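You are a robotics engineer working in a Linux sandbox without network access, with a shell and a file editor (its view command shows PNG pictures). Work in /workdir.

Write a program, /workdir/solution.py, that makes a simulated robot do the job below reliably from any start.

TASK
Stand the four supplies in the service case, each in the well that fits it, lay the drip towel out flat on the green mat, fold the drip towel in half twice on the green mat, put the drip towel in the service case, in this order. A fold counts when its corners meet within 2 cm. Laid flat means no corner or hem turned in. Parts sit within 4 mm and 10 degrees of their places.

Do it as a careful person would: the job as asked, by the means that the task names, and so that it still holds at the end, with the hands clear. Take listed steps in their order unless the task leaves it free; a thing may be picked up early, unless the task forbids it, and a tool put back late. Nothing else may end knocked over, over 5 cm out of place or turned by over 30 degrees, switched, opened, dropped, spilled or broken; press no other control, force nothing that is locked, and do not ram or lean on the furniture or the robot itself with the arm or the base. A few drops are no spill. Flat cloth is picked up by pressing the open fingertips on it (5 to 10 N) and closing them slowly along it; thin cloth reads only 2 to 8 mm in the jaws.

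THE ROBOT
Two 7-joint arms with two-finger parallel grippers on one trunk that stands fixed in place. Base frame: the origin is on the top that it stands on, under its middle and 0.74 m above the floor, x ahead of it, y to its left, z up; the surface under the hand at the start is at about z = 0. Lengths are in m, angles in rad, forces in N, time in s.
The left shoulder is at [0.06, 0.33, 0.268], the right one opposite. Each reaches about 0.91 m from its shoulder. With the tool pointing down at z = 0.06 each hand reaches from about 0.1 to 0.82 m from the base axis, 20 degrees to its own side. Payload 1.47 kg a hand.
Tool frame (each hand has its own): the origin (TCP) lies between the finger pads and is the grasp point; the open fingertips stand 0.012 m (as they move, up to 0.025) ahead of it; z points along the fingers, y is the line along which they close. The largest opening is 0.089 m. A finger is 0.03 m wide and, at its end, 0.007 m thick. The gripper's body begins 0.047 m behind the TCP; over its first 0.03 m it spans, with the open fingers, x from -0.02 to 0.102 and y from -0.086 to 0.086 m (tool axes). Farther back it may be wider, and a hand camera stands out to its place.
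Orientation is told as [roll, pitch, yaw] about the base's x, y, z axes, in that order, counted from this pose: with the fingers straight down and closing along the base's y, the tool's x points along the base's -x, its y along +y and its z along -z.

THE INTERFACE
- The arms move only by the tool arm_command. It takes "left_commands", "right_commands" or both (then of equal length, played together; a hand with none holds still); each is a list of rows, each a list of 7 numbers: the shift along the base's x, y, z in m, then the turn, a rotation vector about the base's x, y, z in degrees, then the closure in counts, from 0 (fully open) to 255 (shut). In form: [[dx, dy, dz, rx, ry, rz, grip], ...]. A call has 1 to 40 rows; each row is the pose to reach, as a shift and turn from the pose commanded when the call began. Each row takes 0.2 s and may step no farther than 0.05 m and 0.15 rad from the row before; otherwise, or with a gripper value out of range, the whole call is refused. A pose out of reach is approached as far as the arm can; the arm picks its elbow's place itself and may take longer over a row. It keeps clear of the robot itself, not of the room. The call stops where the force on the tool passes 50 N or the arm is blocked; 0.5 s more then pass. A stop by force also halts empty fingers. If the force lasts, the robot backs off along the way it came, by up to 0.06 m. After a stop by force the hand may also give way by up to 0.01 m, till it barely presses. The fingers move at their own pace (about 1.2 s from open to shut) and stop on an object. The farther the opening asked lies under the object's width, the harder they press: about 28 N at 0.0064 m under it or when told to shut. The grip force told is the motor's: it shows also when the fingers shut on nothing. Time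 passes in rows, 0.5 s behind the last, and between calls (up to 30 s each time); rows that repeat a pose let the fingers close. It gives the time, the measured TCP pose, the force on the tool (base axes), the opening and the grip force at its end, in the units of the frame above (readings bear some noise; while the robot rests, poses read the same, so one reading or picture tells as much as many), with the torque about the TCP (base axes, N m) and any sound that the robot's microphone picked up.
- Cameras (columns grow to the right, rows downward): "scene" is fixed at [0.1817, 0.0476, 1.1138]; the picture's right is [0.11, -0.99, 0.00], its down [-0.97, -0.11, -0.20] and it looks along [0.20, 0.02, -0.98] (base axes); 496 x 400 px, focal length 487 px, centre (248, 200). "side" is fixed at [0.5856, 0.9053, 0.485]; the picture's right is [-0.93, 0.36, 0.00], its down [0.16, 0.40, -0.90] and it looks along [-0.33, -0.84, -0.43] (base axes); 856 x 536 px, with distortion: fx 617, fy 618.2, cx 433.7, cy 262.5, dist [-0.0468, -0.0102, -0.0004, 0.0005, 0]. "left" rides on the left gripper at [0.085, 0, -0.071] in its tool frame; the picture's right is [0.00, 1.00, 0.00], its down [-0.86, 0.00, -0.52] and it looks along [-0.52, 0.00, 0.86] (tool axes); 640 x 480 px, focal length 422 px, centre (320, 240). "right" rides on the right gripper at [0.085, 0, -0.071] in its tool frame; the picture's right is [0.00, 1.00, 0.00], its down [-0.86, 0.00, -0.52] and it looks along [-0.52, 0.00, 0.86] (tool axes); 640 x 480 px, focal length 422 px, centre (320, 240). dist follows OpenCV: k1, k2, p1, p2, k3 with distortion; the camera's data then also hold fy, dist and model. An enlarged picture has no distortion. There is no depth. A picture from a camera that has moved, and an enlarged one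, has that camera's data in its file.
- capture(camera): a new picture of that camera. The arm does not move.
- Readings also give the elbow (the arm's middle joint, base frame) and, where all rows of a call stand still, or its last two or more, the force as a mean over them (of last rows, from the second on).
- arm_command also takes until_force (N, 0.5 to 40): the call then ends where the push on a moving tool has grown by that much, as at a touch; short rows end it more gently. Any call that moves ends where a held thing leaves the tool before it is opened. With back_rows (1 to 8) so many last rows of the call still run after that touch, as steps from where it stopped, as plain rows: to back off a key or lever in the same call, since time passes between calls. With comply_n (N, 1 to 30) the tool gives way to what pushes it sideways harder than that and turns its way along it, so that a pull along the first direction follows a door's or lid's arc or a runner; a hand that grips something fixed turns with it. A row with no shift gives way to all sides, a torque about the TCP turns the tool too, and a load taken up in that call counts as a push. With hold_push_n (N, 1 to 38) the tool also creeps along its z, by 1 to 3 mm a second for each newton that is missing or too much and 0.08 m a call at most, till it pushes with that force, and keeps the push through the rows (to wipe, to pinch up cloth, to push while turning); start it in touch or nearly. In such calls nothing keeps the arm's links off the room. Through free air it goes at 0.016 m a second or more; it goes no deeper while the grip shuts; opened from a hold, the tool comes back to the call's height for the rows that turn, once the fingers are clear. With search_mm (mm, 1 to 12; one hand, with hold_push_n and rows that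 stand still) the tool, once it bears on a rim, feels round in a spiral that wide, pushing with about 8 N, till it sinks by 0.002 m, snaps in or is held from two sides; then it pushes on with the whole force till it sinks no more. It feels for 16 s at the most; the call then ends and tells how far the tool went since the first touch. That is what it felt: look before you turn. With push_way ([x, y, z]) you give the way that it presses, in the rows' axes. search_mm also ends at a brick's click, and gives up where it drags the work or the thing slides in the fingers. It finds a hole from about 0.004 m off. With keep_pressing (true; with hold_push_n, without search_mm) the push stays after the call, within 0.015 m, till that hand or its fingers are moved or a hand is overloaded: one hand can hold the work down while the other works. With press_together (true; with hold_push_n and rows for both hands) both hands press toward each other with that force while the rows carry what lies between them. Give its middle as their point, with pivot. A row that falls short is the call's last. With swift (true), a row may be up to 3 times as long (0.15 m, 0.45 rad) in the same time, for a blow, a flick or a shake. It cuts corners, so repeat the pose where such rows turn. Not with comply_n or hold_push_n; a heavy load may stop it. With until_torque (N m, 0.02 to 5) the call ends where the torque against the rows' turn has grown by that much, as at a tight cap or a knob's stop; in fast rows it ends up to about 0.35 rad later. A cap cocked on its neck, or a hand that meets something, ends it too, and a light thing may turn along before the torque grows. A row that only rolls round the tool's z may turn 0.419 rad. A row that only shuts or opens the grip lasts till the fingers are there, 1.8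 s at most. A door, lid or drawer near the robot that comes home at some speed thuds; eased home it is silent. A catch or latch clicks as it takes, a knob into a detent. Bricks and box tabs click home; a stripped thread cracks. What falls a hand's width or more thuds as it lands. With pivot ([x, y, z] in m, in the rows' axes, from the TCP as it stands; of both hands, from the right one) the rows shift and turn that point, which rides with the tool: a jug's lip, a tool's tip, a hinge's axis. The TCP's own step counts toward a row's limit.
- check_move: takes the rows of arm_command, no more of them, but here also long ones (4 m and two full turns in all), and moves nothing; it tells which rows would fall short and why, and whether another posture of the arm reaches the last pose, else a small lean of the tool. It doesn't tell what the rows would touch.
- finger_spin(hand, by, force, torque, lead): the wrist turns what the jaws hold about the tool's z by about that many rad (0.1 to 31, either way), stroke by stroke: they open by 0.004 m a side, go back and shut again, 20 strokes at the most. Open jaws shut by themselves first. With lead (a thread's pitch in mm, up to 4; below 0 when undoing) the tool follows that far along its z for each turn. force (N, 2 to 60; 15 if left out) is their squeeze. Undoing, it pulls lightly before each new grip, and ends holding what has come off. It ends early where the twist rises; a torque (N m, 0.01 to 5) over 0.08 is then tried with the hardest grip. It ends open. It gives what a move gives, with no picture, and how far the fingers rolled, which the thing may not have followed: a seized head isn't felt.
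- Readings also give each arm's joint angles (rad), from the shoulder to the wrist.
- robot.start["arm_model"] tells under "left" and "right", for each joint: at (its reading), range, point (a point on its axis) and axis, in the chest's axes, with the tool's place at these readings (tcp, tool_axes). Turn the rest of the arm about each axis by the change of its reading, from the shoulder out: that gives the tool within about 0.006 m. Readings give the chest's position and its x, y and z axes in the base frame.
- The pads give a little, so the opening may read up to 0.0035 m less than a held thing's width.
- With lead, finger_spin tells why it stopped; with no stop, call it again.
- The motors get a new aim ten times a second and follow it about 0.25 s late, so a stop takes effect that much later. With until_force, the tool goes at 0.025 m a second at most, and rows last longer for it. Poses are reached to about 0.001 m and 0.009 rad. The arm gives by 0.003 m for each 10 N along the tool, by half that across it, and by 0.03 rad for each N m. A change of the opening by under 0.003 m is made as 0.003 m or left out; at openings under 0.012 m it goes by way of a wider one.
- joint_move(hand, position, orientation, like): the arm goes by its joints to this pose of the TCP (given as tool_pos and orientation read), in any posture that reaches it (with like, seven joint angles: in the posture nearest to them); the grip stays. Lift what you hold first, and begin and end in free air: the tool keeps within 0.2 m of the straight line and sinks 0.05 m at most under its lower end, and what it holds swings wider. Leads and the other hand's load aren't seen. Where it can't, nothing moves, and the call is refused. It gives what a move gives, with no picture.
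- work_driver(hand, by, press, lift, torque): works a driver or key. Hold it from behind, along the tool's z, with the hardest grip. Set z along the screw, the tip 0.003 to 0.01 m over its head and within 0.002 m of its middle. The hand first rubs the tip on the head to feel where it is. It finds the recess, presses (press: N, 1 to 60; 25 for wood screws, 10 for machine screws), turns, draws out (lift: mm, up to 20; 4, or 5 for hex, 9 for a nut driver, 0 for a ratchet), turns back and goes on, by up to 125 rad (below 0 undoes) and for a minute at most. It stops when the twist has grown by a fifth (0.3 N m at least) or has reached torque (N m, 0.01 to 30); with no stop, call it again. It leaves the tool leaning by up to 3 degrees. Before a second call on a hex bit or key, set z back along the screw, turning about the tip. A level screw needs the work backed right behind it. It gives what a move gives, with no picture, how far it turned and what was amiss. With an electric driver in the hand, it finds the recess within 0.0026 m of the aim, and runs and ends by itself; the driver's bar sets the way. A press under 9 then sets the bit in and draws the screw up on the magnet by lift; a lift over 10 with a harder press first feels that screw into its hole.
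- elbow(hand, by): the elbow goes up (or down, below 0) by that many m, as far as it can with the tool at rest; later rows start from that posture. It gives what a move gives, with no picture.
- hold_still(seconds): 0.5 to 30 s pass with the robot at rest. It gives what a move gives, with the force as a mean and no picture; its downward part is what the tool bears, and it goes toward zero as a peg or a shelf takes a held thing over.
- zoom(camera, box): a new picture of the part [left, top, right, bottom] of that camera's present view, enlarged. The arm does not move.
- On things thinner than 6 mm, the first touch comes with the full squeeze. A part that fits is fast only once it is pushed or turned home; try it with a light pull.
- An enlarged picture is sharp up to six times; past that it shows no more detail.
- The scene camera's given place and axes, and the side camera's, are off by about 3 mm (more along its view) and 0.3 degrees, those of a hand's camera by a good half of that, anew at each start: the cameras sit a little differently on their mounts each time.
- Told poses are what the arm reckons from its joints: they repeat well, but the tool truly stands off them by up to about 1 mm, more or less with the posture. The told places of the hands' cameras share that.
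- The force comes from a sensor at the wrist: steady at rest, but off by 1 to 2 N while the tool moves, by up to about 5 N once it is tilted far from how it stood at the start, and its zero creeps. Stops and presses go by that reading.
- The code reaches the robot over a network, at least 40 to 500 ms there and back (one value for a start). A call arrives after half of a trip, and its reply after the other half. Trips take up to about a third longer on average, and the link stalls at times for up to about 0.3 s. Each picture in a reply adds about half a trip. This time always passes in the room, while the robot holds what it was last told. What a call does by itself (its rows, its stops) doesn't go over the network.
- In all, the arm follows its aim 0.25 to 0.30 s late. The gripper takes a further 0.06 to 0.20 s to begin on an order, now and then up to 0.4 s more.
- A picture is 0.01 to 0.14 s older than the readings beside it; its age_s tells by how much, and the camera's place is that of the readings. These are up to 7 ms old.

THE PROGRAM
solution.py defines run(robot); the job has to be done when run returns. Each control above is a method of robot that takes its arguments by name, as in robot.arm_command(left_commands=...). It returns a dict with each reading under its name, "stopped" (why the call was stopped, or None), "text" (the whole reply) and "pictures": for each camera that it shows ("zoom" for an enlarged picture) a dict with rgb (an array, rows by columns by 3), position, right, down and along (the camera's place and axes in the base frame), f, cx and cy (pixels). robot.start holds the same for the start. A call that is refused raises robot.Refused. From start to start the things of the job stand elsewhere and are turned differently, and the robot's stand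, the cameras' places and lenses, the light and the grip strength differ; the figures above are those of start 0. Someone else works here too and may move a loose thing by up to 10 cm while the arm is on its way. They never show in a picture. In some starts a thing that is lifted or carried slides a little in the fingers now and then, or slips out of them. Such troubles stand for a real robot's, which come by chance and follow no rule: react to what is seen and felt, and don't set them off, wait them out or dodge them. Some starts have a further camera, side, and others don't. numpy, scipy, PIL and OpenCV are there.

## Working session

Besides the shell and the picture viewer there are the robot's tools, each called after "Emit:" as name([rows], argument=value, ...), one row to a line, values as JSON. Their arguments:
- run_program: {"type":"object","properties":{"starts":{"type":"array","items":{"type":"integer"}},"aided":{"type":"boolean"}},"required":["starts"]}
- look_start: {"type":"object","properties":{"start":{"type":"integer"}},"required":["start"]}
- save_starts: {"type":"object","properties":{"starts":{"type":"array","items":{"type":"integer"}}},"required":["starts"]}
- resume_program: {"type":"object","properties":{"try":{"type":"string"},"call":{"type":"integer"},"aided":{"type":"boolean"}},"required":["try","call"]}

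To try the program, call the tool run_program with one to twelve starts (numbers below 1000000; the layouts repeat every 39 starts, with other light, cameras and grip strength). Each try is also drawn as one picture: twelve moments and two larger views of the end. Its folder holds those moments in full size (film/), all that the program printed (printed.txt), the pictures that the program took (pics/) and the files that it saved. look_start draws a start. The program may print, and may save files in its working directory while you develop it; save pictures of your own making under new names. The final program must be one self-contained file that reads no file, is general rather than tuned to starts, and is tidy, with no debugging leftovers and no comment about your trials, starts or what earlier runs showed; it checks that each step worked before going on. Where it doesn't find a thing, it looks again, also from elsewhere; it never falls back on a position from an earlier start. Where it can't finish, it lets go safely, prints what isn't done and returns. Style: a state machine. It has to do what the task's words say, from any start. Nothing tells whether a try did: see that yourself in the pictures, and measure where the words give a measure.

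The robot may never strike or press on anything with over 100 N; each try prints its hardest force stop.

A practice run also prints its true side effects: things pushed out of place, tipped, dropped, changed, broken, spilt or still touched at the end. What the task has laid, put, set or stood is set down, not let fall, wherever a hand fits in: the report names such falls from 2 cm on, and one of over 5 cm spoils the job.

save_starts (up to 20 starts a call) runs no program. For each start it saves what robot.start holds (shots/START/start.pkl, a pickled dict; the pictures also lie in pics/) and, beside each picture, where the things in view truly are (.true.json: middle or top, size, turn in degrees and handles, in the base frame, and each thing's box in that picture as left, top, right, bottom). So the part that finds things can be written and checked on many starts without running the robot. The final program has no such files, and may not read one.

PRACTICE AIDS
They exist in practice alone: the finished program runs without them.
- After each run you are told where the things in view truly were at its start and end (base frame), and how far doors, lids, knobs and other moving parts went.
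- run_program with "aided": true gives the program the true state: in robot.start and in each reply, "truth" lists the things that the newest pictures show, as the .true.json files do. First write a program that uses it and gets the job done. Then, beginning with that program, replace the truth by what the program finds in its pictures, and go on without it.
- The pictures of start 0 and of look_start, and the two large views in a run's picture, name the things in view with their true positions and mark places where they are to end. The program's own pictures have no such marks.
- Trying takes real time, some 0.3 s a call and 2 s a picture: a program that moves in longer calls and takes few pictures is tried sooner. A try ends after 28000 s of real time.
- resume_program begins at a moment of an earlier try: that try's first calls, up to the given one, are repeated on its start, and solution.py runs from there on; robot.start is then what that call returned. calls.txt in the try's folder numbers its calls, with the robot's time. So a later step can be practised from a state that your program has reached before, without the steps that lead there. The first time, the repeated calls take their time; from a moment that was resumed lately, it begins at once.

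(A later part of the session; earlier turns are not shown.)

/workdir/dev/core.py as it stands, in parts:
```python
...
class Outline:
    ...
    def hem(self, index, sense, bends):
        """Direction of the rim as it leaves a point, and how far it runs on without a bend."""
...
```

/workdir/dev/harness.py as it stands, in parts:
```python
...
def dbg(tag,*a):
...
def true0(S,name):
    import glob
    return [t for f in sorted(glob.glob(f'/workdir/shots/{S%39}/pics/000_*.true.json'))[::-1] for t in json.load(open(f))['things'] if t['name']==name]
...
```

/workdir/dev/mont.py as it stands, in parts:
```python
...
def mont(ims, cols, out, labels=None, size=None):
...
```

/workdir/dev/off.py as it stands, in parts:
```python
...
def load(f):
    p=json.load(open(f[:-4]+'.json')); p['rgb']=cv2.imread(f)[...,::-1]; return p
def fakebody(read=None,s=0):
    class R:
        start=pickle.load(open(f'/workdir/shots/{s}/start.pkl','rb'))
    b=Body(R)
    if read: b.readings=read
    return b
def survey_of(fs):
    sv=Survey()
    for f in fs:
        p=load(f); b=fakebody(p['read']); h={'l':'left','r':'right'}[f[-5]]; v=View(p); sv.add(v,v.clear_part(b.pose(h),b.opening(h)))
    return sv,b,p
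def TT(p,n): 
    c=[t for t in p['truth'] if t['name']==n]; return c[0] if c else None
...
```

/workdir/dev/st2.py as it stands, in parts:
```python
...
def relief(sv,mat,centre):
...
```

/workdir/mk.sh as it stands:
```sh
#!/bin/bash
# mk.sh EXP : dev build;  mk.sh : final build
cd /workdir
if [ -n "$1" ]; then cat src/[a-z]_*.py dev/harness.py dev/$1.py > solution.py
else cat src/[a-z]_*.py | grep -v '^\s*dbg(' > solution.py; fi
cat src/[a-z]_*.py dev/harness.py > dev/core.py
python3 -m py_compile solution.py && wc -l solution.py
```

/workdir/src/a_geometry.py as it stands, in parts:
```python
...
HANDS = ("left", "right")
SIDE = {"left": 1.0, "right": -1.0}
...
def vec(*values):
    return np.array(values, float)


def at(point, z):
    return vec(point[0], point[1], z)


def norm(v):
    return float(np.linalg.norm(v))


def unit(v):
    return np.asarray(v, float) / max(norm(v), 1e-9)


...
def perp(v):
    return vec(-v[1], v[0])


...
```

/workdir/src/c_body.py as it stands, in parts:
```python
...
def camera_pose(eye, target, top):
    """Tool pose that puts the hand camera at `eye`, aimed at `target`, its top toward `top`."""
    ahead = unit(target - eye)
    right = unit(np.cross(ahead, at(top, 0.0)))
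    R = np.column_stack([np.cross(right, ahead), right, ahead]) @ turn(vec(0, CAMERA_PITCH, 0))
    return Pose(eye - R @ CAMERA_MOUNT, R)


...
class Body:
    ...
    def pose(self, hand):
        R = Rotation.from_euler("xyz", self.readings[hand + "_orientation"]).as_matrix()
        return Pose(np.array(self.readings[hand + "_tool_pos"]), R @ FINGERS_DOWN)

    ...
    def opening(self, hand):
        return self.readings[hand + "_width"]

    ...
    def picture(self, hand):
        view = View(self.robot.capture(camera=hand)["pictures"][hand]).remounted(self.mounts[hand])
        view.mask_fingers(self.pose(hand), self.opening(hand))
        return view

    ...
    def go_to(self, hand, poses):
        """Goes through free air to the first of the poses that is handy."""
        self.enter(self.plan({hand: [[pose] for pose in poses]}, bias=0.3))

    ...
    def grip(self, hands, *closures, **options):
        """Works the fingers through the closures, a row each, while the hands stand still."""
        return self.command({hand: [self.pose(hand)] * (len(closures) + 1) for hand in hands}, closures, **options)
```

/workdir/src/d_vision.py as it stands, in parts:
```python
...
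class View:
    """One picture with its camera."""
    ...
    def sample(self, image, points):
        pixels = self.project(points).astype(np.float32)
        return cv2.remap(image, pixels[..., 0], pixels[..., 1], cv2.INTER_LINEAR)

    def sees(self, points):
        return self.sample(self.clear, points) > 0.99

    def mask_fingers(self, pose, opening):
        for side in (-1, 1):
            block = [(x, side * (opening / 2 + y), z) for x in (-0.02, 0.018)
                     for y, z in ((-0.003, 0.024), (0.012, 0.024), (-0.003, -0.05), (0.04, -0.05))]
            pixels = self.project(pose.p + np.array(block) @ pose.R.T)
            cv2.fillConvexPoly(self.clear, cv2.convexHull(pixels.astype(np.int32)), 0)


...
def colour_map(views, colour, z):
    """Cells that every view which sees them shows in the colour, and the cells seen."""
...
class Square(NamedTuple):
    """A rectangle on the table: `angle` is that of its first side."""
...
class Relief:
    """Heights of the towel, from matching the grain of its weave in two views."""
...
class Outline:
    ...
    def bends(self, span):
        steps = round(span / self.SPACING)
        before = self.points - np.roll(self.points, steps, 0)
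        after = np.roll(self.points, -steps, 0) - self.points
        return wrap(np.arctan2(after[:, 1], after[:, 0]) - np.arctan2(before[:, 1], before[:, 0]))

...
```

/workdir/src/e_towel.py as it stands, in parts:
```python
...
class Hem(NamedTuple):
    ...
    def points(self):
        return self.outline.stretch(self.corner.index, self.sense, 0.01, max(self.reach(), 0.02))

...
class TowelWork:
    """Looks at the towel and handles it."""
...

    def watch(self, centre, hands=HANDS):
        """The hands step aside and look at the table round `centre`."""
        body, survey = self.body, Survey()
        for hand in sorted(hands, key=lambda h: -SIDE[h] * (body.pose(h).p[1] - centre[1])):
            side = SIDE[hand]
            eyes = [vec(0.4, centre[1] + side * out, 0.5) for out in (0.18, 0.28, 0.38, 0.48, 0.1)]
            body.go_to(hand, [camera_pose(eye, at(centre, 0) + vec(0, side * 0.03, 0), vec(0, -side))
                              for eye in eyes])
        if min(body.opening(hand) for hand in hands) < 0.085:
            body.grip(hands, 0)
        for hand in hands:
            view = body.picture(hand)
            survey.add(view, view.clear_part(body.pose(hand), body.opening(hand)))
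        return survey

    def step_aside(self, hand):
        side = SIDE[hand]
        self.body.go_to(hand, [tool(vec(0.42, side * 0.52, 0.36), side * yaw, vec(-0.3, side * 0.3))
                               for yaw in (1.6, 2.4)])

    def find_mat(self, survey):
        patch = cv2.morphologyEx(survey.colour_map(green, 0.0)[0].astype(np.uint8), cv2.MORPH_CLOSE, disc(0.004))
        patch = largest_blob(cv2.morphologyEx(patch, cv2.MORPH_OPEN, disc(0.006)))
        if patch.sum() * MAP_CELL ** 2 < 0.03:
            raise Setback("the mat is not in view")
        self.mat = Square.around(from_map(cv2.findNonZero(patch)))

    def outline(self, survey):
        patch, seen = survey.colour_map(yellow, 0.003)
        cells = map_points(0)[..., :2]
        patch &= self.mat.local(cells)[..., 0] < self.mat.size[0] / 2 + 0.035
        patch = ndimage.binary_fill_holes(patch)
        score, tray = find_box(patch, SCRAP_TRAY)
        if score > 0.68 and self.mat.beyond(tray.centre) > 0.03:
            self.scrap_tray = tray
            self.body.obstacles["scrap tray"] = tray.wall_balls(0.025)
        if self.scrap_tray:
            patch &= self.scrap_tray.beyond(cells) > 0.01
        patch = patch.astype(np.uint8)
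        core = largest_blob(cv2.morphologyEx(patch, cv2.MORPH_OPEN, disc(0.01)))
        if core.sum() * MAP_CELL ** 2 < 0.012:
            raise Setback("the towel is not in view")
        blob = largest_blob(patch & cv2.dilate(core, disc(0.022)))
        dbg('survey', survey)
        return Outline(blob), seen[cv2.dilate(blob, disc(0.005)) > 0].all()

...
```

```bash
cd /workdir; cat dev/harness.py dev/exp15.py dev/off.py dev/fake.py dev/t3.py dev/st2.py dev/ov.py dev/lg.sh
```

```text
# ================= dev harness
import re, os, json, time, traceback, pickle
np.set_printoptions(precision=3,suppress=True,linewidth=200)
def log(*a):
    with open('log.txt','a') as f: print(*a,file=f)
def jd(o): return o.tolist() if hasattr(o,'tolist') else str(o)
class Spy:
    def __init__(s,robot):
        s.r=robot; s.start=robot.start; s.Refused=robot.Refused; s.n=0; s.k=0; s.truth=robot.start.get('truth'); s.last=robot.start; s.tag='pic'; s.t0=time.time()
    def __getattr__(s,name):
        f=getattr(s.r,name)
        def call(**kw):
            s.k+=1
            try: r=f(**kw)
            except s.Refused as e:
                log(f'  #{s.k} {name} REFUSED',str(e)[:300]); raise
            if r.get('truth') is not None and r.get('pictures'): s.truth=r['truth']
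            if 'left_tool_pos' in r:
                s.last=r
                hs=[h for h in HANDS if h+'_commands' in kw or kw.get('hand')==h] or HANDS
                extra=[l[:160] for l in r['text'].split('\n') if l and not l.startswith(('left_','right_','chest','time','stopped','left joints','right joints'))]
                opt={k:v for k,v in kw.items() if k not in('left_commands','right_commands','hand','position','orientation','like')}
                nr=len(kw.get(hs[0]+'_commands',[]))
                dq=f" dq={np.abs(np.array(kw['like'])-r[hs[0]+'_joint angles']).max():.2f}" if 'like' in kw else ''
                log(f"  #{s.k} [{r['time_s']:.1f}/{time.time()-s.t0:.0f}] {name[:5]}{nr or ''} {opt or ''}{dq}",*[f"| {h[0]} {np.array(r[h+'_tool_pos'])} {np.round(r[h+'_orientation'],2)} F={np.round(r[h+'_wrist_force'],1)} w={r[h+'_width']} g={r[h+'_grip_force']} q={np.round(r[h+'_joint angles'],1)}" for h in hs],('STOP '+r['stopped'][:120]) if r['stopped'] else '',extra or '')
            for c,pic in (r.get('pictures') or {}).items():
                s.n+=1; nm=f'x{s.n:03d}_{s.tag}_{kw.get("camera",c)[0]}'+('z' if c=='zoom' else '')
                cv2.imwrite(nm+'.png',pic['rgb'][...,::-1])
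                json.dump({k:v for k,v in pic.items() if k!='rgb'}|{'truth':r.get('truth'),'read':{k:v for k,v in s.last.items() if k.startswith(('left_','right_','time'))}},open(nm+'.json','w'),default=jd)
                log(f'  #{s.k} {nm}')
            return r
        return call
    def T(s,name):
        c=[t for t in (s.truth or []) if t['name']==name]
        return c[0] if c else None
    def snap(s,tag,cam):
        old=s.tag; s.tag=tag
        try: s.capture(camera=cam)
        except Exception as e: pass
        s.tag=old
SPY=None; SNAPS={}
LAST={'n':0}
def dbg(tag,*a):
    if tag=='survey': LAST['survey']=a[0]; return
    if tag.startswith('act'):
        LAST['n']+=1; log(tag,[np.round(p.point,3).tolist() for p in a[0]])
        try: draw_outline(LAST['survey'],LAST['w'].outline(LAST['survey'])[0],f"o{LAST['n']:02d}{tag[4:]}.png",a[0],LAST['w'].mat)
        except Exception as e: log('draw failed',e)
        return
    if tag in('letgo','hung') : log(tag,[SPY.last[h+'_width'] for h in a[0]])
    else: log(tag,*a)
    for cam in SNAPS.get(tag,()):
        for c in (a[0] if cam=='hands' else [cam]): SPY.snap(tag.replace(' ',''),c)
def draw_outline(survey,o,name,pinches=(),mat=None):
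    P=map_points(0.003); acc=np.zeros(MAP_SHAPE+(3,),np.float32); w=np.zeros(MAP_SHAPE,np.float32)
    for v,c in survey.views:
        k=(v.sample(c,P)>0.99); acc+=v.sample(v.rgb,P)*k[...,None]; w+=k
    im=np.ascontiguousarray((acc/np.maximum(w,1)[...,None]).astype(np.uint8)[...,::-1])
    px=lambda p:tuple(int(round(x)) for x in ((np.array(p)[:2]-MAP_CORNER)/MAP_CELL)[::-1])
    if o is not None:
        for p in o.points[::2]: cv2.circle(im,px(p),0,(0,0,0),1)
        for c in o.corners:
            for wy,l in zip(c.ways,c.lengths): cv2.line(im,px(c.point),px(c.point+wy*min(l,0.2)),(255,255,255) if abs(c.angle-np.pi/2)<0.4 else (255,0,255),1)
    for p in pinches or ():
        cv2.line(im,px(p.point-0.022*p.way),px(p.point+0.022*p.way),(0,0,255),3)
    t=SPY.T('drip towel') if SPY else None
    for c in (t or {}).get('own_corners',[]): cv2.circle(im,px(c),4,(255,0,0),2)
    cy=px(vec(0,(mat.centre[1] if mat else 0)-0.1))[0]
    im=im[60:450,max(cy-270,0):cy+250][::-1,::-1].copy()
    if t: cv2.putText(im,f"{t.get('lies_open')}",(5,380),0,0.8,(0,0,255),2)
    cv2.imwrite(name,im)
def run(robot):
    global SPY
    SPY=Spy(robot); S=int(re.search(r'start(\d+)',os.getcwd()).group(1))
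    if 'arm_model' not in SPY.start:
        st=robot.hold_still(seconds=0.5); st['arm_model']=pickle.load(open(f'/workdir/shots/{S}/start.pkl','rb'))['arm_model']; SPY.start=st
    try: experiment(SPY,S)
    except Exception: log(traceback.format_exc())
    log('END')

def corners(tag):
    t=SPY.T('drip towel')
    if not t: return log(tag,'none')
    C=np.array(t['own_corners']); log(tag,t['lies_open'],'top',t['top_z'],'z',[int(round(z*1000)) for z in C[:,2]],'d',[int(round(1000*norm((C[i]-C[j])[:2]))) for i,j in ((0,1),(1,2),(2,3),(3,0),(0,2),(1,3))],(C[:,:2]*1000).astype(int).tolist())
    return t
def true0(S,name):
    import glob
    return [t for f in sorted(glob.glob(f'/workdir/shots/{S%39}/pics/000_*.true.json'))[::-1] for t in json.load(open(f))['things'] if t['name']==name]
def true_case(S):
    t=[t for t in true0(S,'service case') if 'centre' in t][0]
    return Square(np.array(t['centre'][:2]),np.radians(t['yaw']),vec(.204,.256))
def true_tray(S):
    c=true_case(S)
    return Square(c.place(0,0.024),c.angle,vec(.196,.199))
def recover(b):
    low=[h for h in HANDS if b.opening(h)>0.0007 and b.opening(h)<0.02]
    if low and max(b.pose(h).p[2] for h in low)>0.08:
        b.move({h:[Pose(vec(min(b.pose(h).p[0],0.5),*b.pose(h).p[1:]),b.pose(h).R),Pose(vec(min(b.pose(h).p[0],0.42),b.pose(h).p[1],0.06),b.pose(h).R)] for h in HANDS if b.opening(h)<0.02})
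    b.grip(HANDS,closure(0.03)); b.move({h:[b.pose(h).at_height(max(0.14,b.pose(h).p[2]))] for h in HANDS})
def case_obstacles(b,S):
    t=[t for t in true0(S,'service case') if 'centre' in t][0]
    b.obstacles['case']=Square(np.array(t['centre'][:2]),np.radians(t['yaw']),vec(.204,.256)).wall_balls(0.03)
def finish(spy,S,b,w,o,stage=0):
    spy.tag='fold'
    if stage<1:
        w.fold_once(o); o=w.find_towel(w.mat.centre); corners('fold1')
    if stage<2:
        w.fold_again(o); o=w.find_towel(w.mat.centre); corners('fold2')
    tray=true_tray(S); w.stow(o,tray)
    b.go_to('left',[camera_pose(at(tray.centre,0.3)+vec(0.03,0,0),at(tray.centre,0),vec(*t)) for t in ((0,-1),(-1,0),(0,1))]); b.grip(['left'],0); spy.snap('end','left'); corners('stowed')
def setup(spy,S):
    b=Body(spy); w=TowelWork(b); LAST['w']=w; spy.tag='watch'; case_obstacles(b,S)
    t=true0(S,'green mat')[0]; w.mat=Square(np.array(t['top'][:2]),0.0,vec(.42,.42))
    return b,w
def experiment(spy,S):
    b,w=setup(spy,S)
    c=w.mat.place(0,-0.25); flat=False; last=None; skip=0
    for i in range(8):
        try:
            o=w.find_towel(c); c=w.mat.place(0,-0.03); t=corners(f'towel{i}')
            if t['lies_open']>=0.955 and last=='spread': flat=True; break
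            if i==7: dbg('act end',[]); break
            H=long_hems(o) if last else []
            if last=='spread': H=[h for h in H if h.inward()@along(w.mat.angle)<0.7]
            last=None
            if w.spread(H): last='spread'
            else:
                c=w.mat.place(0,-0.15); skip+=1
                w.draw_out(o,0); w.open_out(); last='open'; c=w.mat.place(0,-0.03)
        except Setback as e:
            log('SETBACK',e); recover(b); last='setback'
    if flat: finish(spy,S,b,w,o)
import sys,glob,pickle; sys.path.insert(0,'/workdir/dev')
from core import *
import core
core.log=print
def load(f):
    p=json.load(open(f[:-4]+'.json')); p['rgb']=cv2.imread(f)[...,::-1]; return p
def fakebody(read=None,s=0):
    class R:
        start=pickle.load(open(f'/workdir/shots/{s}/start.pkl','rb'))
    b=Body(R)
    if read: b.readings=read
    return b
def survey_of(fs):
    sv=Survey()
    for f in fs:
        p=load(f); b=fakebody(p['read']); h={'l':'left','r':'right'}[f[-5]]; v=View(p); sv.add(v,v.clear_part(b.pose(h),b.opening(h)))
    return sv,b,p
def TT(p,n): 
    c=[t for t in p['truth'] if t['name']==n]; return c[0] if c else None
import re
def groups_of(d):
    pics=[]
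    for l in open(d+'log.txt').read().split('\n'):
        m=re.search(r'(x\d+_(watch|fold)_[lr])',l)
        if m: pics.append(m.group(1))
        if l.startswith(('towel','fold1','fold2')): pics.append('|')
    return [[d+f+'.png' for f in g.split()[-2:]] for g in ' '.join(pics).split('|') if g.strip()]
def terms(arm,q):
    balls=arm.balls(q); elbow,links=balls[:,ELBOW_BALL],balls[:,ELBOW_BALL:]; outer=np.r_[:len(HAND_BALLS),-2,-1]; T={}
    m=np.minimum(q-arm.low,arm.high-q)
    for j in range(7): T[f'q{j+1}']=penalty(m[:,j]-0.04,0.35)
    T['q4max']=penalty(ELBOW_LIMIT-q[:,3],0.3); T['back']=penalty(balls[...,0].min(1)-BACK_LIMIT,0.1); T['low']=penalty(links[...,2].min(1)-0.17,0.08)
    T['elbowy']=0.3*penalty(arm.side*elbow[:,1]-0.05,0.28); T['elbowz']=0.3*penalty(elbow[:,2]-0.17,0.3)
    T['pole']=penalty((np.linalg.norm(balls[...,:2]-CAMERA_POLE,axis=2)-BALL_RADII).min(1)-0.05,0.04)
    for k,foot in enumerate((arm.shoulder,arm.shoulder*vec(1,-1,1))):
        o=balls[:,outer]-foot; o[...,2]=np.maximum(o[...,2],0); T[f'col{k}']=penalty((np.linalg.norm(o,axis=2)-BALL_RADII[outer]).min(1)-0.075,0.06)
    return T
def why(b,h,path):
    arm=b.arms[h]; rows=subdivide({h:path},0.06,0.2)[h]; q=arm.postures(rows[0],b.joints(h))
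    if not len(q): return 'no IK'
    H=[]
    for p in rows:
        m,miss=arm.approach(q,p,2); T=terms(arm,m); T['jerk']=penalty(0.7-np.abs(m-q).max(1),0.45); T['miss']=UNFIT*(miss>0.003); H.append(T); q=m
    tot=np.array([sum(T.values()) for T in H]); first=np.where((tot>=UNFIT).any(0),(tot>=UNFIT).argmax(0),999)
    i=np.argmax(first-np.minimum(tot.max(0),50)*0.01); k=first[i] if first[i]<999 else tot[:,i].argmax()
    return f"row {k}/{len(rows)} at {rows[k].p} "+str({n:round(float(v[i]),1) for n,v in H[k].items() if v[i]>0.15})
# kinematic fake robot for offline dry runs (pictures from a list of files)
from off import *
import copy
class Fake:
    class Refused(Exception): pass
    def __init__(s,S,read=None):
        s.start=pickle.load(open(f'/workdir/shots/{S}/start.pkl','rb')); s.arms={h:Arm(h,s.start) for h in HANDS}
        s.r={k:v for k,v in s.start.items() if k.startswith(('left_','right_'))}
        if read: s.r.update(read); s.start.update(read)
        s.r['stopped']=None; s.calls=0; s.t=0; s.verbose=False; s.held=0.003
    def setq(s,h,q):
        p,R,_,_=s.arms[h].forward(q[None]); s.r[h+'_joint angles']=q.tolist(); s.r[h+'_tool_pos']=p[0].tolist()
        s.r[h+'_orientation']=Rotation.from_matrix(R[0]@FINGERS_DOWN).as_euler('xyz').tolist()
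    def pose(s,h): return Pose(np.array(s.r[h+'_tool_pos']),Rotation.from_euler('xyz',s.r[h+'_orientation']).as_matrix()@FINGERS_DOWN)
    def joint_move(s,hand,position,orientation,like):
        P=Pose(np.array(position),Rotation.from_euler('xyz',orientation).as_matrix()@FINGERS_DOWN)
        q,m=s.arms[hand].approach(np.array(like)[None],P,5); s.setq(hand,q[0]); s.calls+=1; s.t+=3
        if s.verbose: print('  joint',hand,P.p,np.round(orientation,2))
        return dict(s.r)
    def arm_command(s,left_commands=None,right_commands=None,**k):
        for h,rows in (('left',left_commands),('right',right_commands)):
            if not rows: continue
            assert 1<=len(rows)<=40
            P=s.pose(h); q=np.array(s.r[h+'_joint angles'])[None]; prev=np.zeros(7); pR=np.eye(3)
            for row in np.array(rows,float):
                R=turn(np.radians(row[3:6]))
                assert norm(row[:3]-prev[:3])<=0.05 and norm(rotvec_between(pR,R))<=0.15,(row,prev)
                prev,pR=row,R; q,m=s.arms[h].approach(q,Pose(P.p+row[:3],R@P.R),3)
            s.setq(h,q[0]); s.r[h+'_width']=max(FULL_OPENING*(1-row[6]/255),s.held); n=len(rows)
            if s.verbose: print('  cmd',h,len(rows),s.pose(h).p,np.round(s.r[h+'_orientation'],2),row[6],k)
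        s.calls+=1; s.t+=0.2*n+0.7
        return dict(s.r)
def diagnose(b):
    op=b.plan
    def plan(ch,held=(),bias=0.0):
        P=op(ch,held,bias)
        if P is NO_PLAN:
            offered={(h,i):p for h in ch for i,p in enumerate(ch[h])}; rows=subdivide(offered,0.06,0.2); found={h:[] for h in ch}
            for (h,i),p in offered.items():
                rt=b.routes(h,rows[h,i],p,i,h in held); found[h]+=rt
                if not rt:
                    if h in held:
                        arm=b.arms[h]; q=b.joints(h)[None]
                        for k,pp in enumerate(rows[h,i]):
                            m,miss=arm.approach(q,pp,2); T=terms(arm,m); T['jerk']=penalty(0.7-np.abs(m-q).max(1),0.45); T['miss']=UNFIT*(miss>0.003); q=m
                            if sum(T.values())[0]>=UNFIT: print('    held',h,i,k,len(rows[h,i]),pp.p,{n:round(float(v[0]),1) for n,v in T.items() if v[0]>1}); break
                    else: print('    ',h,i,why(b,h,p),'crowd',round(b.crowding(np.array([r.p+HAND_BALLS[:,:3]@r.R.T for r in rows[h,i]]))))
            print('   found',{h:len(v) for h,v in found.items()})
            if len(found)==2 and all(found.values()):
                G=[(gap_between(a.balls,c.balls).min(),gap_between(a.balls,c.balls).argmin(),a.choice,c.choice) for a,c in itertools.product(*found.values())]
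                print('   best gap',max(G),'n ok',sum(g[0]>0 for g in G))
                a,c=max(itertools.product(*found.values()),key=lambda t:gap_between(t[0].balls,t[1].balls).min()); k=max(G)[1]
                D=np.linalg.norm(a.balls[k][:,None]-c.balls[k][None],axis=-1)-BALL_RADII[:,None]-BALL_RADII; print('   balls',np.unravel_index(D.argmin(),D.shape),len(a.balls))
        return P
    b.plan=plan
from fake import *
import sys
COST=[]
core.dbg=lambda t,*a:(COST.append(a[0]) if t=='enter' else None)
def poly(pts):
    blob=np.zeros(MAP_SHAPE,np.uint8); cv2.fillPoly(blob,[((pts-MAP_CORNER)/MAP_CELL)[:,::-1].astype(np.int32)],1); return Outline(blob)
def sq(c,a,b_,ang): return poly(Square(c,ang,vec(a,b_)).corners())
for S in map(int,sys.argv[1:]):
    rng=np.random.default_rng(S)
    R=Fake(S); b=Body(R); w=TowelWork(b); R.verbose=bool(os.environ.get("V"))
    t=true0(S,'green mat')[0]; w.mat=Square(np.array(t['top'][:2]),0.0,vec(.42,.42))
    b.obstacles['case']=true_case(S).wall_balls(0.03); b.obstacles['scrap']=Square(w.mat.place(-0.16,-0.285),0,SCRAP_TRAY).wall_balls(0.025)
    tw=true0(S,'drip towel'); o=poly(np.array(tw[0]['corners'])[:,:2]) if tw else sq(w.mat.place(0.05,-0.3),0.2,0.13,0.2)
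    b.picture=lambda h:View(R.start['pictures']['left'])
    if os.environ.get('D'): diagnose(b)
    out=[]
    def step(name,f):
        try:
            w.watch(w.mat.place(0,-0.25) if name=='draw' else w.mat.centre) if name!='open' else None
            t0=time.time(); r=f(); out.append(f"{name} {COST[-1]:.1f}/{time.time()-t0:.0f}s"+(' FALSE' if r is False else ''))
        except Setback as e: out.append(f'{name} FAIL {e}')
    step('draw',lambda:w.draw_out(o,0))
    hold=b.pose('right').p[:2]; way=unit(w.mat.place(0,0.09)-hold); n=perp(way)
    pts=np.array([hold-0.04*way,hold,hold+0.38*way,hold]); pts[1]=pts[2]-0.15*way+0.15*n; pts[3]=pts[2]-0.15*way-0.15*n
    w.outline=lambda s:(poly(pts),True)
    print(b.joints('right')) if R.verbose else 0; step('open',w.open_out)
    step('spread',lambda:w.spread(long_hems(sq(w.mat.place(0.06,-0.05),.31,.31,rng.uniform(-0.6,0.6)))))
    step('f1',lambda:w.fold_once(sq(w.mat.place(0.02,-0.02),.31,.31,rng.normal(0,0.05))))
    step('f2',lambda:w.fold_again(sq(w.mat.place(0.01,-0.02),.155,.31,rng.normal(0,0.04))))
    step('stow',lambda:w.stow(sq(w.mat.place(0.05,0.0),.155,.155,rng.normal(0,0.04)),true_tray(S)))
    print(S,' | '.join(out),flush=True)
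from off import *
def blur(im,s): return cv2.GaussianBlur(im,(0,0),s)
CELL=0.001
def grain(rgb,mask):
    g=np.log(rgb[...,:2].sum(2)+10)
    d=(blur(g*mask,0.9)/(blur(mask,0.9)+1e-3)-blur(g*mask,3.5)/(blur(mask,3.5)+1e-3))*mask
    s=1.5*np.median(np.abs(d[mask>0]))+1e-6 if mask.any() else 1
    return np.tanh(d/(1.5*s)).astype(np.float32)
def relief(sv,mat,centre):
    lo=np.minimum(mat.centre-0.22,centre-0.24); hi=np.maximum(mat.centre+0.22,centre+0.24)
    X,Y=np.mgrid[lo[0]:hi[0]:CELL,lo[1]:hi[1]:CELL].astype(np.float32); P=np.dstack([X,Y,0*X])
    G=[];M=[];T=[]
    for v,clear in sv.views:
        rgb=v.sample(v.rgb.astype(np.float32),P); c=v.sample(clear,P)>0.99
        m=cv2.erode(np.float32((v.sample(green(v.rgb),P)>0.5)&c),np.ones((7,7))); M.append(m); G.append(grain(rgb,m))
        m=cv2.erode(np.float32((v.sample(yellow(v.rgb),P)>0.5)&c),np.ones((5,5))); T.append(grain(rgb,m))
    # registration
    a,b=blur(G[0],1),blur(G[1],1); R=9
    S=cv2.matchTemplate(b,a[R:-R,R:-R],cv2.TM_CCORR); i,j=np.unravel_index(S.argmax(),S.shape)
    W=np.float32([[1,0,j-R],[0,1,i-R]])
    try: cc,W=cv2.findTransformECC(a,b,W,cv2.MOTION_AFFINE,(3,25,1e-4),np.uint8(M[1]),3)
    except cv2.error: cc=-1
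    T[1]=cv2.warpAffine(T[1],W,T[1].shape[::-1],flags=cv2.INTER_LINEAR|cv2.WARP_INVERSE_MAP)
    zs=np.r_[-0.002:0.016:0.001,0.016:0.06:0.0015]; V=[]
    for z in zs:
        L=[]
        for (v,_),t in zip(sv.views,T):
            k=z/(v.eye[2]-z); L.append(cv2.remap(t,np.float32((Y+(Y-v.eye[1])*k-lo[1])/CELL),np.float32((X+(X-v.eye[0])*k-lo[0])/CELL),cv2.INTER_LINEAR))
        sm=lambda x:blur(cv2.resize(x,None,fx=1/3,fy=1/3,interpolation=cv2.INTER_AREA),2)
        V.append(sm(L[0]*L[1])/(np.sqrt(sm(L[0]**2)*sm(L[1]**2))+0.03))
    V=np.array(V); Wt=np.exp(25*(V-V.max(0))); k=V.argmax(0); Wt*=np.abs(zs[:,None,None]-zs[k])<0.0031
    return lo,(Wt*zs[:,None,None]).sum(0)/Wt.sum(0),V.max(0),cc,W,cv2.resize(sv.views[0][0].sample(sv.views[0][0].rgb,P),V.shape[:0:-1],interpolation=cv2.INTER_AREA),sv.views[0][0].sample(sv.views[0][0].rgb,P)
def pairs(d):
    fs=sorted(glob.glob(d+'x*_?.png')); return [(a,b) for a,b in zip(fs,fs[1:]) if a[-5]=='l' and b[-5]=='r' and a.split('_')[-2]==b.split('_')[-2] and a.split('_')[-2] in('watch','fold')]
if __name__=='__main__':
    from mont import mont
    ims=[];labs=[]
    for S in map(int,sys.argv[2].split(',')):
        d=f'/workdir/runs/{sys.argv[1]}_start{S}/'; t=true0(S,'green mat')[0]; mat=Square(np.array(t['top'][:2]),0.0,vec(.42,.42))
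        for k,fs in enumerate(pairs(d)):
            if len(sys.argv)>3 and str(k) not in sys.argv[3].split(','): continue
            sv,b,p=survey_of(fs); tw=TT(p,'drip towel'); c=np.array(tw['centre'][:2]); t0=time.time()
            lo,H,Q,cc,W,small,rgb=relief(sv,mat,c)
            im=cv2.applyColorMap(np.uint8(np.clip(H/0.016,0,1)*255),cv2.COLORMAP_TURBO); im[Q<0.3]=60; im=cv2.resize(im,rgb.shape[1::-1],interpolation=cv2.INTER_NEAREST); rgb=np.ascontiguousarray(rgb[...,::-1])
            for q in tw['own_corners']:
                for x in (im,rgb): cv2.circle(x,tuple(int(u) for u in ((np.array(q[:2])-lo)/CELL)[::-1]),5,(255,0,255),2)
            i,j=((c-lo)/CELL).astype(int); cut=lambda x:x[max(i-200,0):i+200,max(j-200,0):j+200][::-1,::-1]
            ims+=[cut(rgb),cut(im)]; labs+=[f"{S}/{k} {tw['lies_open']}",f"cc{cc:.2f} q{np.median(Q[Q>0.2]):.2f}"]
            print(S,k,round(cc,2),W[:,2],round(time.time()-t0,1))
    mont(ims,int(os.environ.get('C',8)),'/workdir/dev/m0.png',labs,(1920//int(os.environ.get('C',8)),)*2)
import sys,glob,cv2
sys.path.insert(0,'/workdir/dev')
from mont import mont
import numpy as np
# ov.py RUN 'glob1,glob2' WxH [starts] : one row per start
run,pat,size=sys.argv[1:4]; size=tuple(map(int,size.split('x')))
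only=sys.argv[4].split(',') if len(sys.argv)>4 and sys.argv[4] else None
rows=[]
for d in sorted(glob.glob(f'/workdir/runs/{run}_*/'),key=lambda d:int(d.split('start')[-1].strip('/').split('_')[0])):
    s=d.split('start')[-1].strip('/')
    if only and s not in only: continue
    fs=sorted(sum([glob.glob(d+p+'.png') for p in pat.split(',')],[]))
    if fs: rows.append([(cv2.imread(f),s+' '+f.split('/')[-1][:-4]) for f in fs])
if len(sys.argv)>5:
    c=int(sys.argv[5]); flat=sum(rows,[])
else:
    c=max(map(len,rows)); flat=sum([r+[(np.zeros((9,9,3),np.uint8),'')]*(c-len(r)) for r in rows],[])
mont([a for a,b in flat],c,'/workdir/dev/m0.png',[b for a,b in flat],size); print(len(flat),c)
#!/bin/bash
# lg.sh RUNDIRGLOB [grep pattern]
for d in /workdir/runs/$1*; do echo "== $(basename $d)"; grep -E "${2:-.}" $d/log.txt | sed 's/q=\[[^]]*\]//g; s/np.float64//g; s/array//g' | cut -c1-${3:-260}; done
```

View /workdir/start0/pics/000_scene.png

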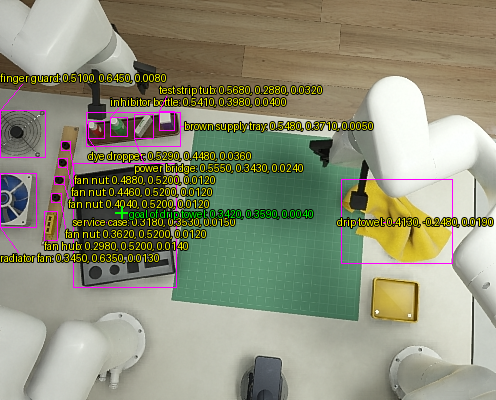

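View /workdir/start0/pics/000_side.png

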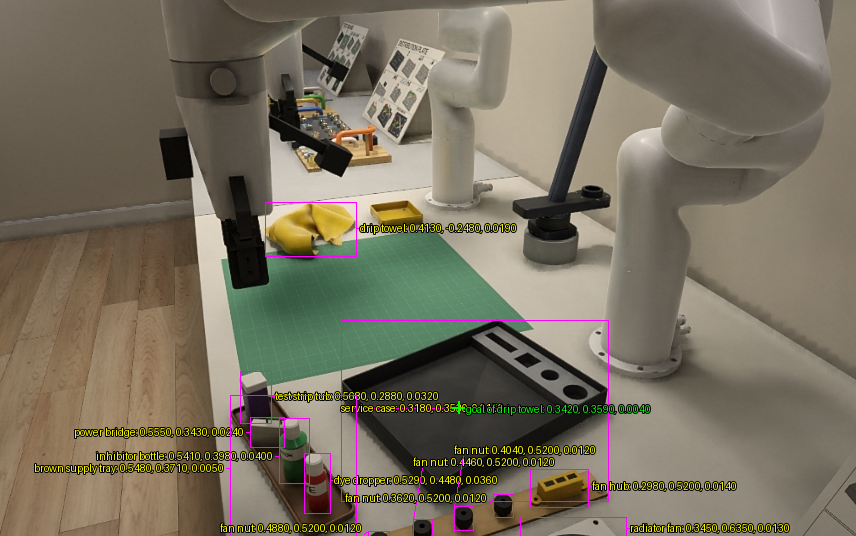

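```bash
cd /workdir; python3 - <<'EOF'
import re
s=open('src/e_towel.py').read()
a=s.index('    def watch(self'); b=s.index('    def step_aside')
s=s[:a]+'''    def watch(self, centre):
        """The hands step aside and look at the table round `centre`."""
        body = self.body
        for hand in sorted(HANDS, key=lambda h: -SIDE[h] * (body.pose(h).p[1] - centre[1])):
            side = SIDE[hand]
            eyes = [vec(0.4, centre[1] + side * out, 0.5) for out in (0.18, 0.28, 0.38, 0.48, 0.1)]
            body.go_to(hand, [camera_pose(eye, at(centre, 0) + vec(0, side * 0.03, 0), vec(0, -side))
                              for eye in eyes])
        if min(body.opening(hand) for hand in HANDS) < 0.085:
            body.grip(HANDS, 0)
        return [body.picture(hand) for hand in HANDS]

'''+s[b:]
a=s.index('    def find_mat(self'); b=s.index('    def outline(self')
s=s[:a]+s[b:]
s=s.replace('def outline(self, survey):','def outline(self, views):').replace('survey.colour_map(yellow, 0.003)','colour_map(views, yellow, 0.003)').replace("dbg('survey', survey)","dbg('survey', views)")
open('src/e_towel.py','w').write(s)
s=open('dev/harness.py').read()
s=s.replace("""    for v,c in survey.views:
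        k=(v.sample(c,P)>0.99)""","""    for v in survey:
        k=v.sees(P)""")
open('dev/harness.py','w').write(s)
s=open('dev/off.py').read()
a=s.index('def survey_of'); b=s.index('def TT')
s=s[:a]+'''def survey_of(fs):
    sv=[]
    for f in fs:
        p=load(f); b=fakebody(p['read']); h={'l':'left','r':'right'}[f[-5]]; v=View(p); v.mask_fingers(b.pose(h),b.opening(h)); sv.append(v)
    return sv,b,p
def pairs(d):
    fs=sorted(glob.glob(d+'x*_?.png')); return [(a,b) for a,b in zip(fs,fs[1:]) if a[-5]=='l' and b[-5]=='r' and a.split('_')[-2]==b.split('_')[-2] and a.split('_')[-2] in('watch','fold')]
def true_mat(S): return Square(np.array(true0(S,'green mat')[0]['top'][:2]),0.0,vec(.42,.42))
'''+s[b:]
open('dev/off.py','w').write(s)
EOF
./mk.sh exp15
cat > dev/st3.py <<'EOF'
# cache outline+relief for watch pairs:  st3.py RUN starts
from off import *
for S in map(int,sys.argv[2].split(',')):
    d=f'/workdir/runs/{sys.argv[1]}_start{S}/'; mat=true_mat(S); out=[]
    for k,fs in enumerate(pairs(d)):
        sv,b,p=survey_of(fs); w=TowelWork(b); w.mat=mat; t0=time.time()
        try: o,whole=w.outline(sv)
        except Setback: continue
        if not whole: continue
        t1=time.time(); r=Relief(sv,mat,o.points); t2=time.time()
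        out.append((k,fs,o,r,TT(p,'drip towel')))
    print(S,len(out),round(t1-t0,1),round(t2-t1,1)); pickle.dump(out,open(d+'relief.pkl','wb'))
EOF
cd dev; ls ../runs | grep ^023; (python3 st3.py 023 0,1,2,3,4,5 & python3 st3.py 023 6,7,8,10,13,16; wait) 2>&1 | tail -20; cat mont.py
```

```text
1287 solution.py
023_start0
023_start1
023_start13
023_start16
023_start2
023_start20
023_start26
023_start3
023_start36
023_start4
023_start5
023_start6
6 6 0.6 0.6
7 0 0.6 0.6
Traceback (most recent call last):
  File "/workdir/dev/st3.py", line 12, in <module>
    print(S,len(out),round(t1-t0,1),round(t2-t1,1)); pickle.dump(out,open(d+'relief.pkl','wb'))
                                                                     ~~~~^^^^^^^^^^^^^^^^^^^^^
FileNotFoundError: [Errno 2] No such file or directory: '/workdir/runs/023_start7/relief.pkl'
0 8 0.5 0.5
1 8 0.5 0.8
2 8 0.6 0.7
3 8 0.5 0.6
4 8 0.6 0.7
5 9 0.5 0.5
import sys, cv2, numpy as np
def mont(ims, cols, out, labels=None, size=None):
    if size is None: size=(max(i.shape[1] for i in ims), max(i.shape[0] for i in ims))
    w,h=size
    rows=(len(ims)+cols-1)//cols
    M=np.zeros((rows*h,cols*w,3),np.uint8)
    for k,i in enumerate(ims):
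        s=min(w/i.shape[1],h/i.shape[0])
        if s!=1: i=cv2.resize(i,None,fx=s,fy=s,interpolation=cv2.INTER_AREA if s<1 else cv2.INTER_CUBIC)
        i=i[:h,:w].copy()
        if labels: cv2.putText(i,str(labels[k]),(4,16),0,0.55,(0,0,255),2)
        r,c=divmod(k,cols)
        M[r*h:r*h+i.shape[0],c*w:c*w+i.shape[1]]=i
    cv2.imwrite(out,M)
if __name__=='__main__':
    out=sys.argv[1]; cols=int(sys.argv[2]); w,h=map(int,sys.argv[3].split('x'))
    fs=sys.argv[4:]
    mont([cv2.imread(f) for f in fs],cols,out,[f.split('/')[-1][:-4] if 'shots' not in f else f.split('/')[1] for f in fs],(w,h))
```

```bash
cd /workdir/dev; (python3 st3.py 023 13,16,20 & python3 st3.py 023 26,36; wait) >/dev/null 2>&1
cat > rim.py <<'EOF'
from off import *
class Rim:
    """Places along the outline at which to pinch, each with a cost for being unlike a bare hem."""
    STEP = 0.008

    def __init__(self, outline, relief):
        stride = round(self.STEP / outline.SPACING)
        self.points = ndimage.uniform_filter1d(outline.points, 4 * stride + 1, axis=0, mode="wrap")[::stride]
        chords = (np.roll(outline.points, -2 * stride, 0) - np.roll(outline.points, 2 * stride, 0))[::stride]
        self.inward = np.array([perp(unit(chord)) for chord in chords])
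        heights = relief(self.points[:, None] + vec(0.008, 0.015, 0.025, 0.035, 0.045)[:, None] * self.inward[:, None])
        self.heights=heights
        excess = np.clip(heights - 0.0032, 0, 0.012) / 0.004
        self.thickness = ndimage.uniform_filter1d(excess @ vec(0.3, 0.3, 0.2, 0.15, 0.05), 3, mode="wrap")
        tips = np.array([corner.point for corner in outline.corners if corner.angle < 2.0] + [vec(9, 9)])
        berth = np.linalg.norm(self.points[:, None] - tips, axis=2).min(1)
        bend = np.abs(outline.bends(0.016))[::stride]
        self.costs = self.thickness + np.clip((0.058 - berth) / 0.012, 0, None) ** 2 + np.clip(bend - 0.2, 0, None) ** 2 * 4

    def pairs(self):
        n = len(self.points); found = []
        for i in np.flatnonzero(self.costs < 3):
            for steps in range(14, n // 2):
                j = (i + steps) % n
                span = norm(self.points[j] - self.points[i])
                if self.costs[j] < 3 and 0.112 < span < 0.215:
                    between = np.arange(i, i + steps) % n
                    inward = perp(unit(self.points[j] - self.points[i]))
                    bow = np.abs((self.points[between] - self.points[i]) @ inward).max()
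                    cost = self.costs[i] + self.costs[j] + self.thickness[between].mean() + np.clip((bow - 0.012) / 0.015, 0, 1.5) + 6 * max(0, 0.19 - span)
                    found.append((cost, i, j, inward))
        return sorted(found, key=lambda f: f[0])
if __name__=='__main__':
    from mont import mont
    ims=[];labs=[]
    for S in map(int,sys.argv[2].split(',')):
        d=f'/workdir/runs/{sys.argv[1]}_start{S}/'
        for k,fs,o,r,tw in pickle.load(open(d+'relief.pkl','rb')):
            if len(sys.argv)>3 and str(k) not in sys.argv[3].split(','): continue
            sv,b,p=survey_of(fs); c=o.box.centre; N=400
            X,Y=np.mgrid[0:N,0:N]; P=np.dstack([c[0]+0.2-X*0.001,c[1]+0.2-Y*0.001,0*X+0.003])
            rgb=np.ascontiguousarray(sv[0].sample(sv[0].rgb,P)[...,::-1]); H=r(P[...,:2])
            im=cv2.applyColorMap(np.uint8(np.clip(H/0.016,0,1)*255),cv2.COLORMAP_TURBO); im[H==0.02]=60
            px=lambda q:(int((c[1]+0.2-q[1])*1000),int((c[0]+0.2-q[0])*1000))
            R=Rim(o,r)
            for q,t in zip(R.points,R.thickness): cv2.circle(rgb,px(q),3,(255,0,0) if t<0.25 else (255,255,0) if t<0.5 else (255,255,255) if t<1 else (0,0,255),-1)
            for q in tw['own_corners']:
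                for x in (im,rgb): cv2.circle(x,px(q),7,(255,0,255),2)
            PP=R.pairs()
            if PP: cv2.line(rgb,px(R.points[PP[0][1]]),px(R.points[PP[0][2]]),(0,0,0),2)
            cv2.circle(rgb,px(R.points[R.costs.argmin()]),9,(0,0,0),2)
            ims+=[rgb,im]; labs+=[f"{S}/{k} {tw['lies_open']}",f"pair {PP[0][0] if PP else 99:.1f} site {R.costs.min():.1f}"]
    C=int(os.environ.get('C',8)); mont(ims,C,'/workdir/dev/m0.png',labs,(1920//C,)*2)
EOF
python3 rim.py 023 0,1,2
```

```text
(no output)
```

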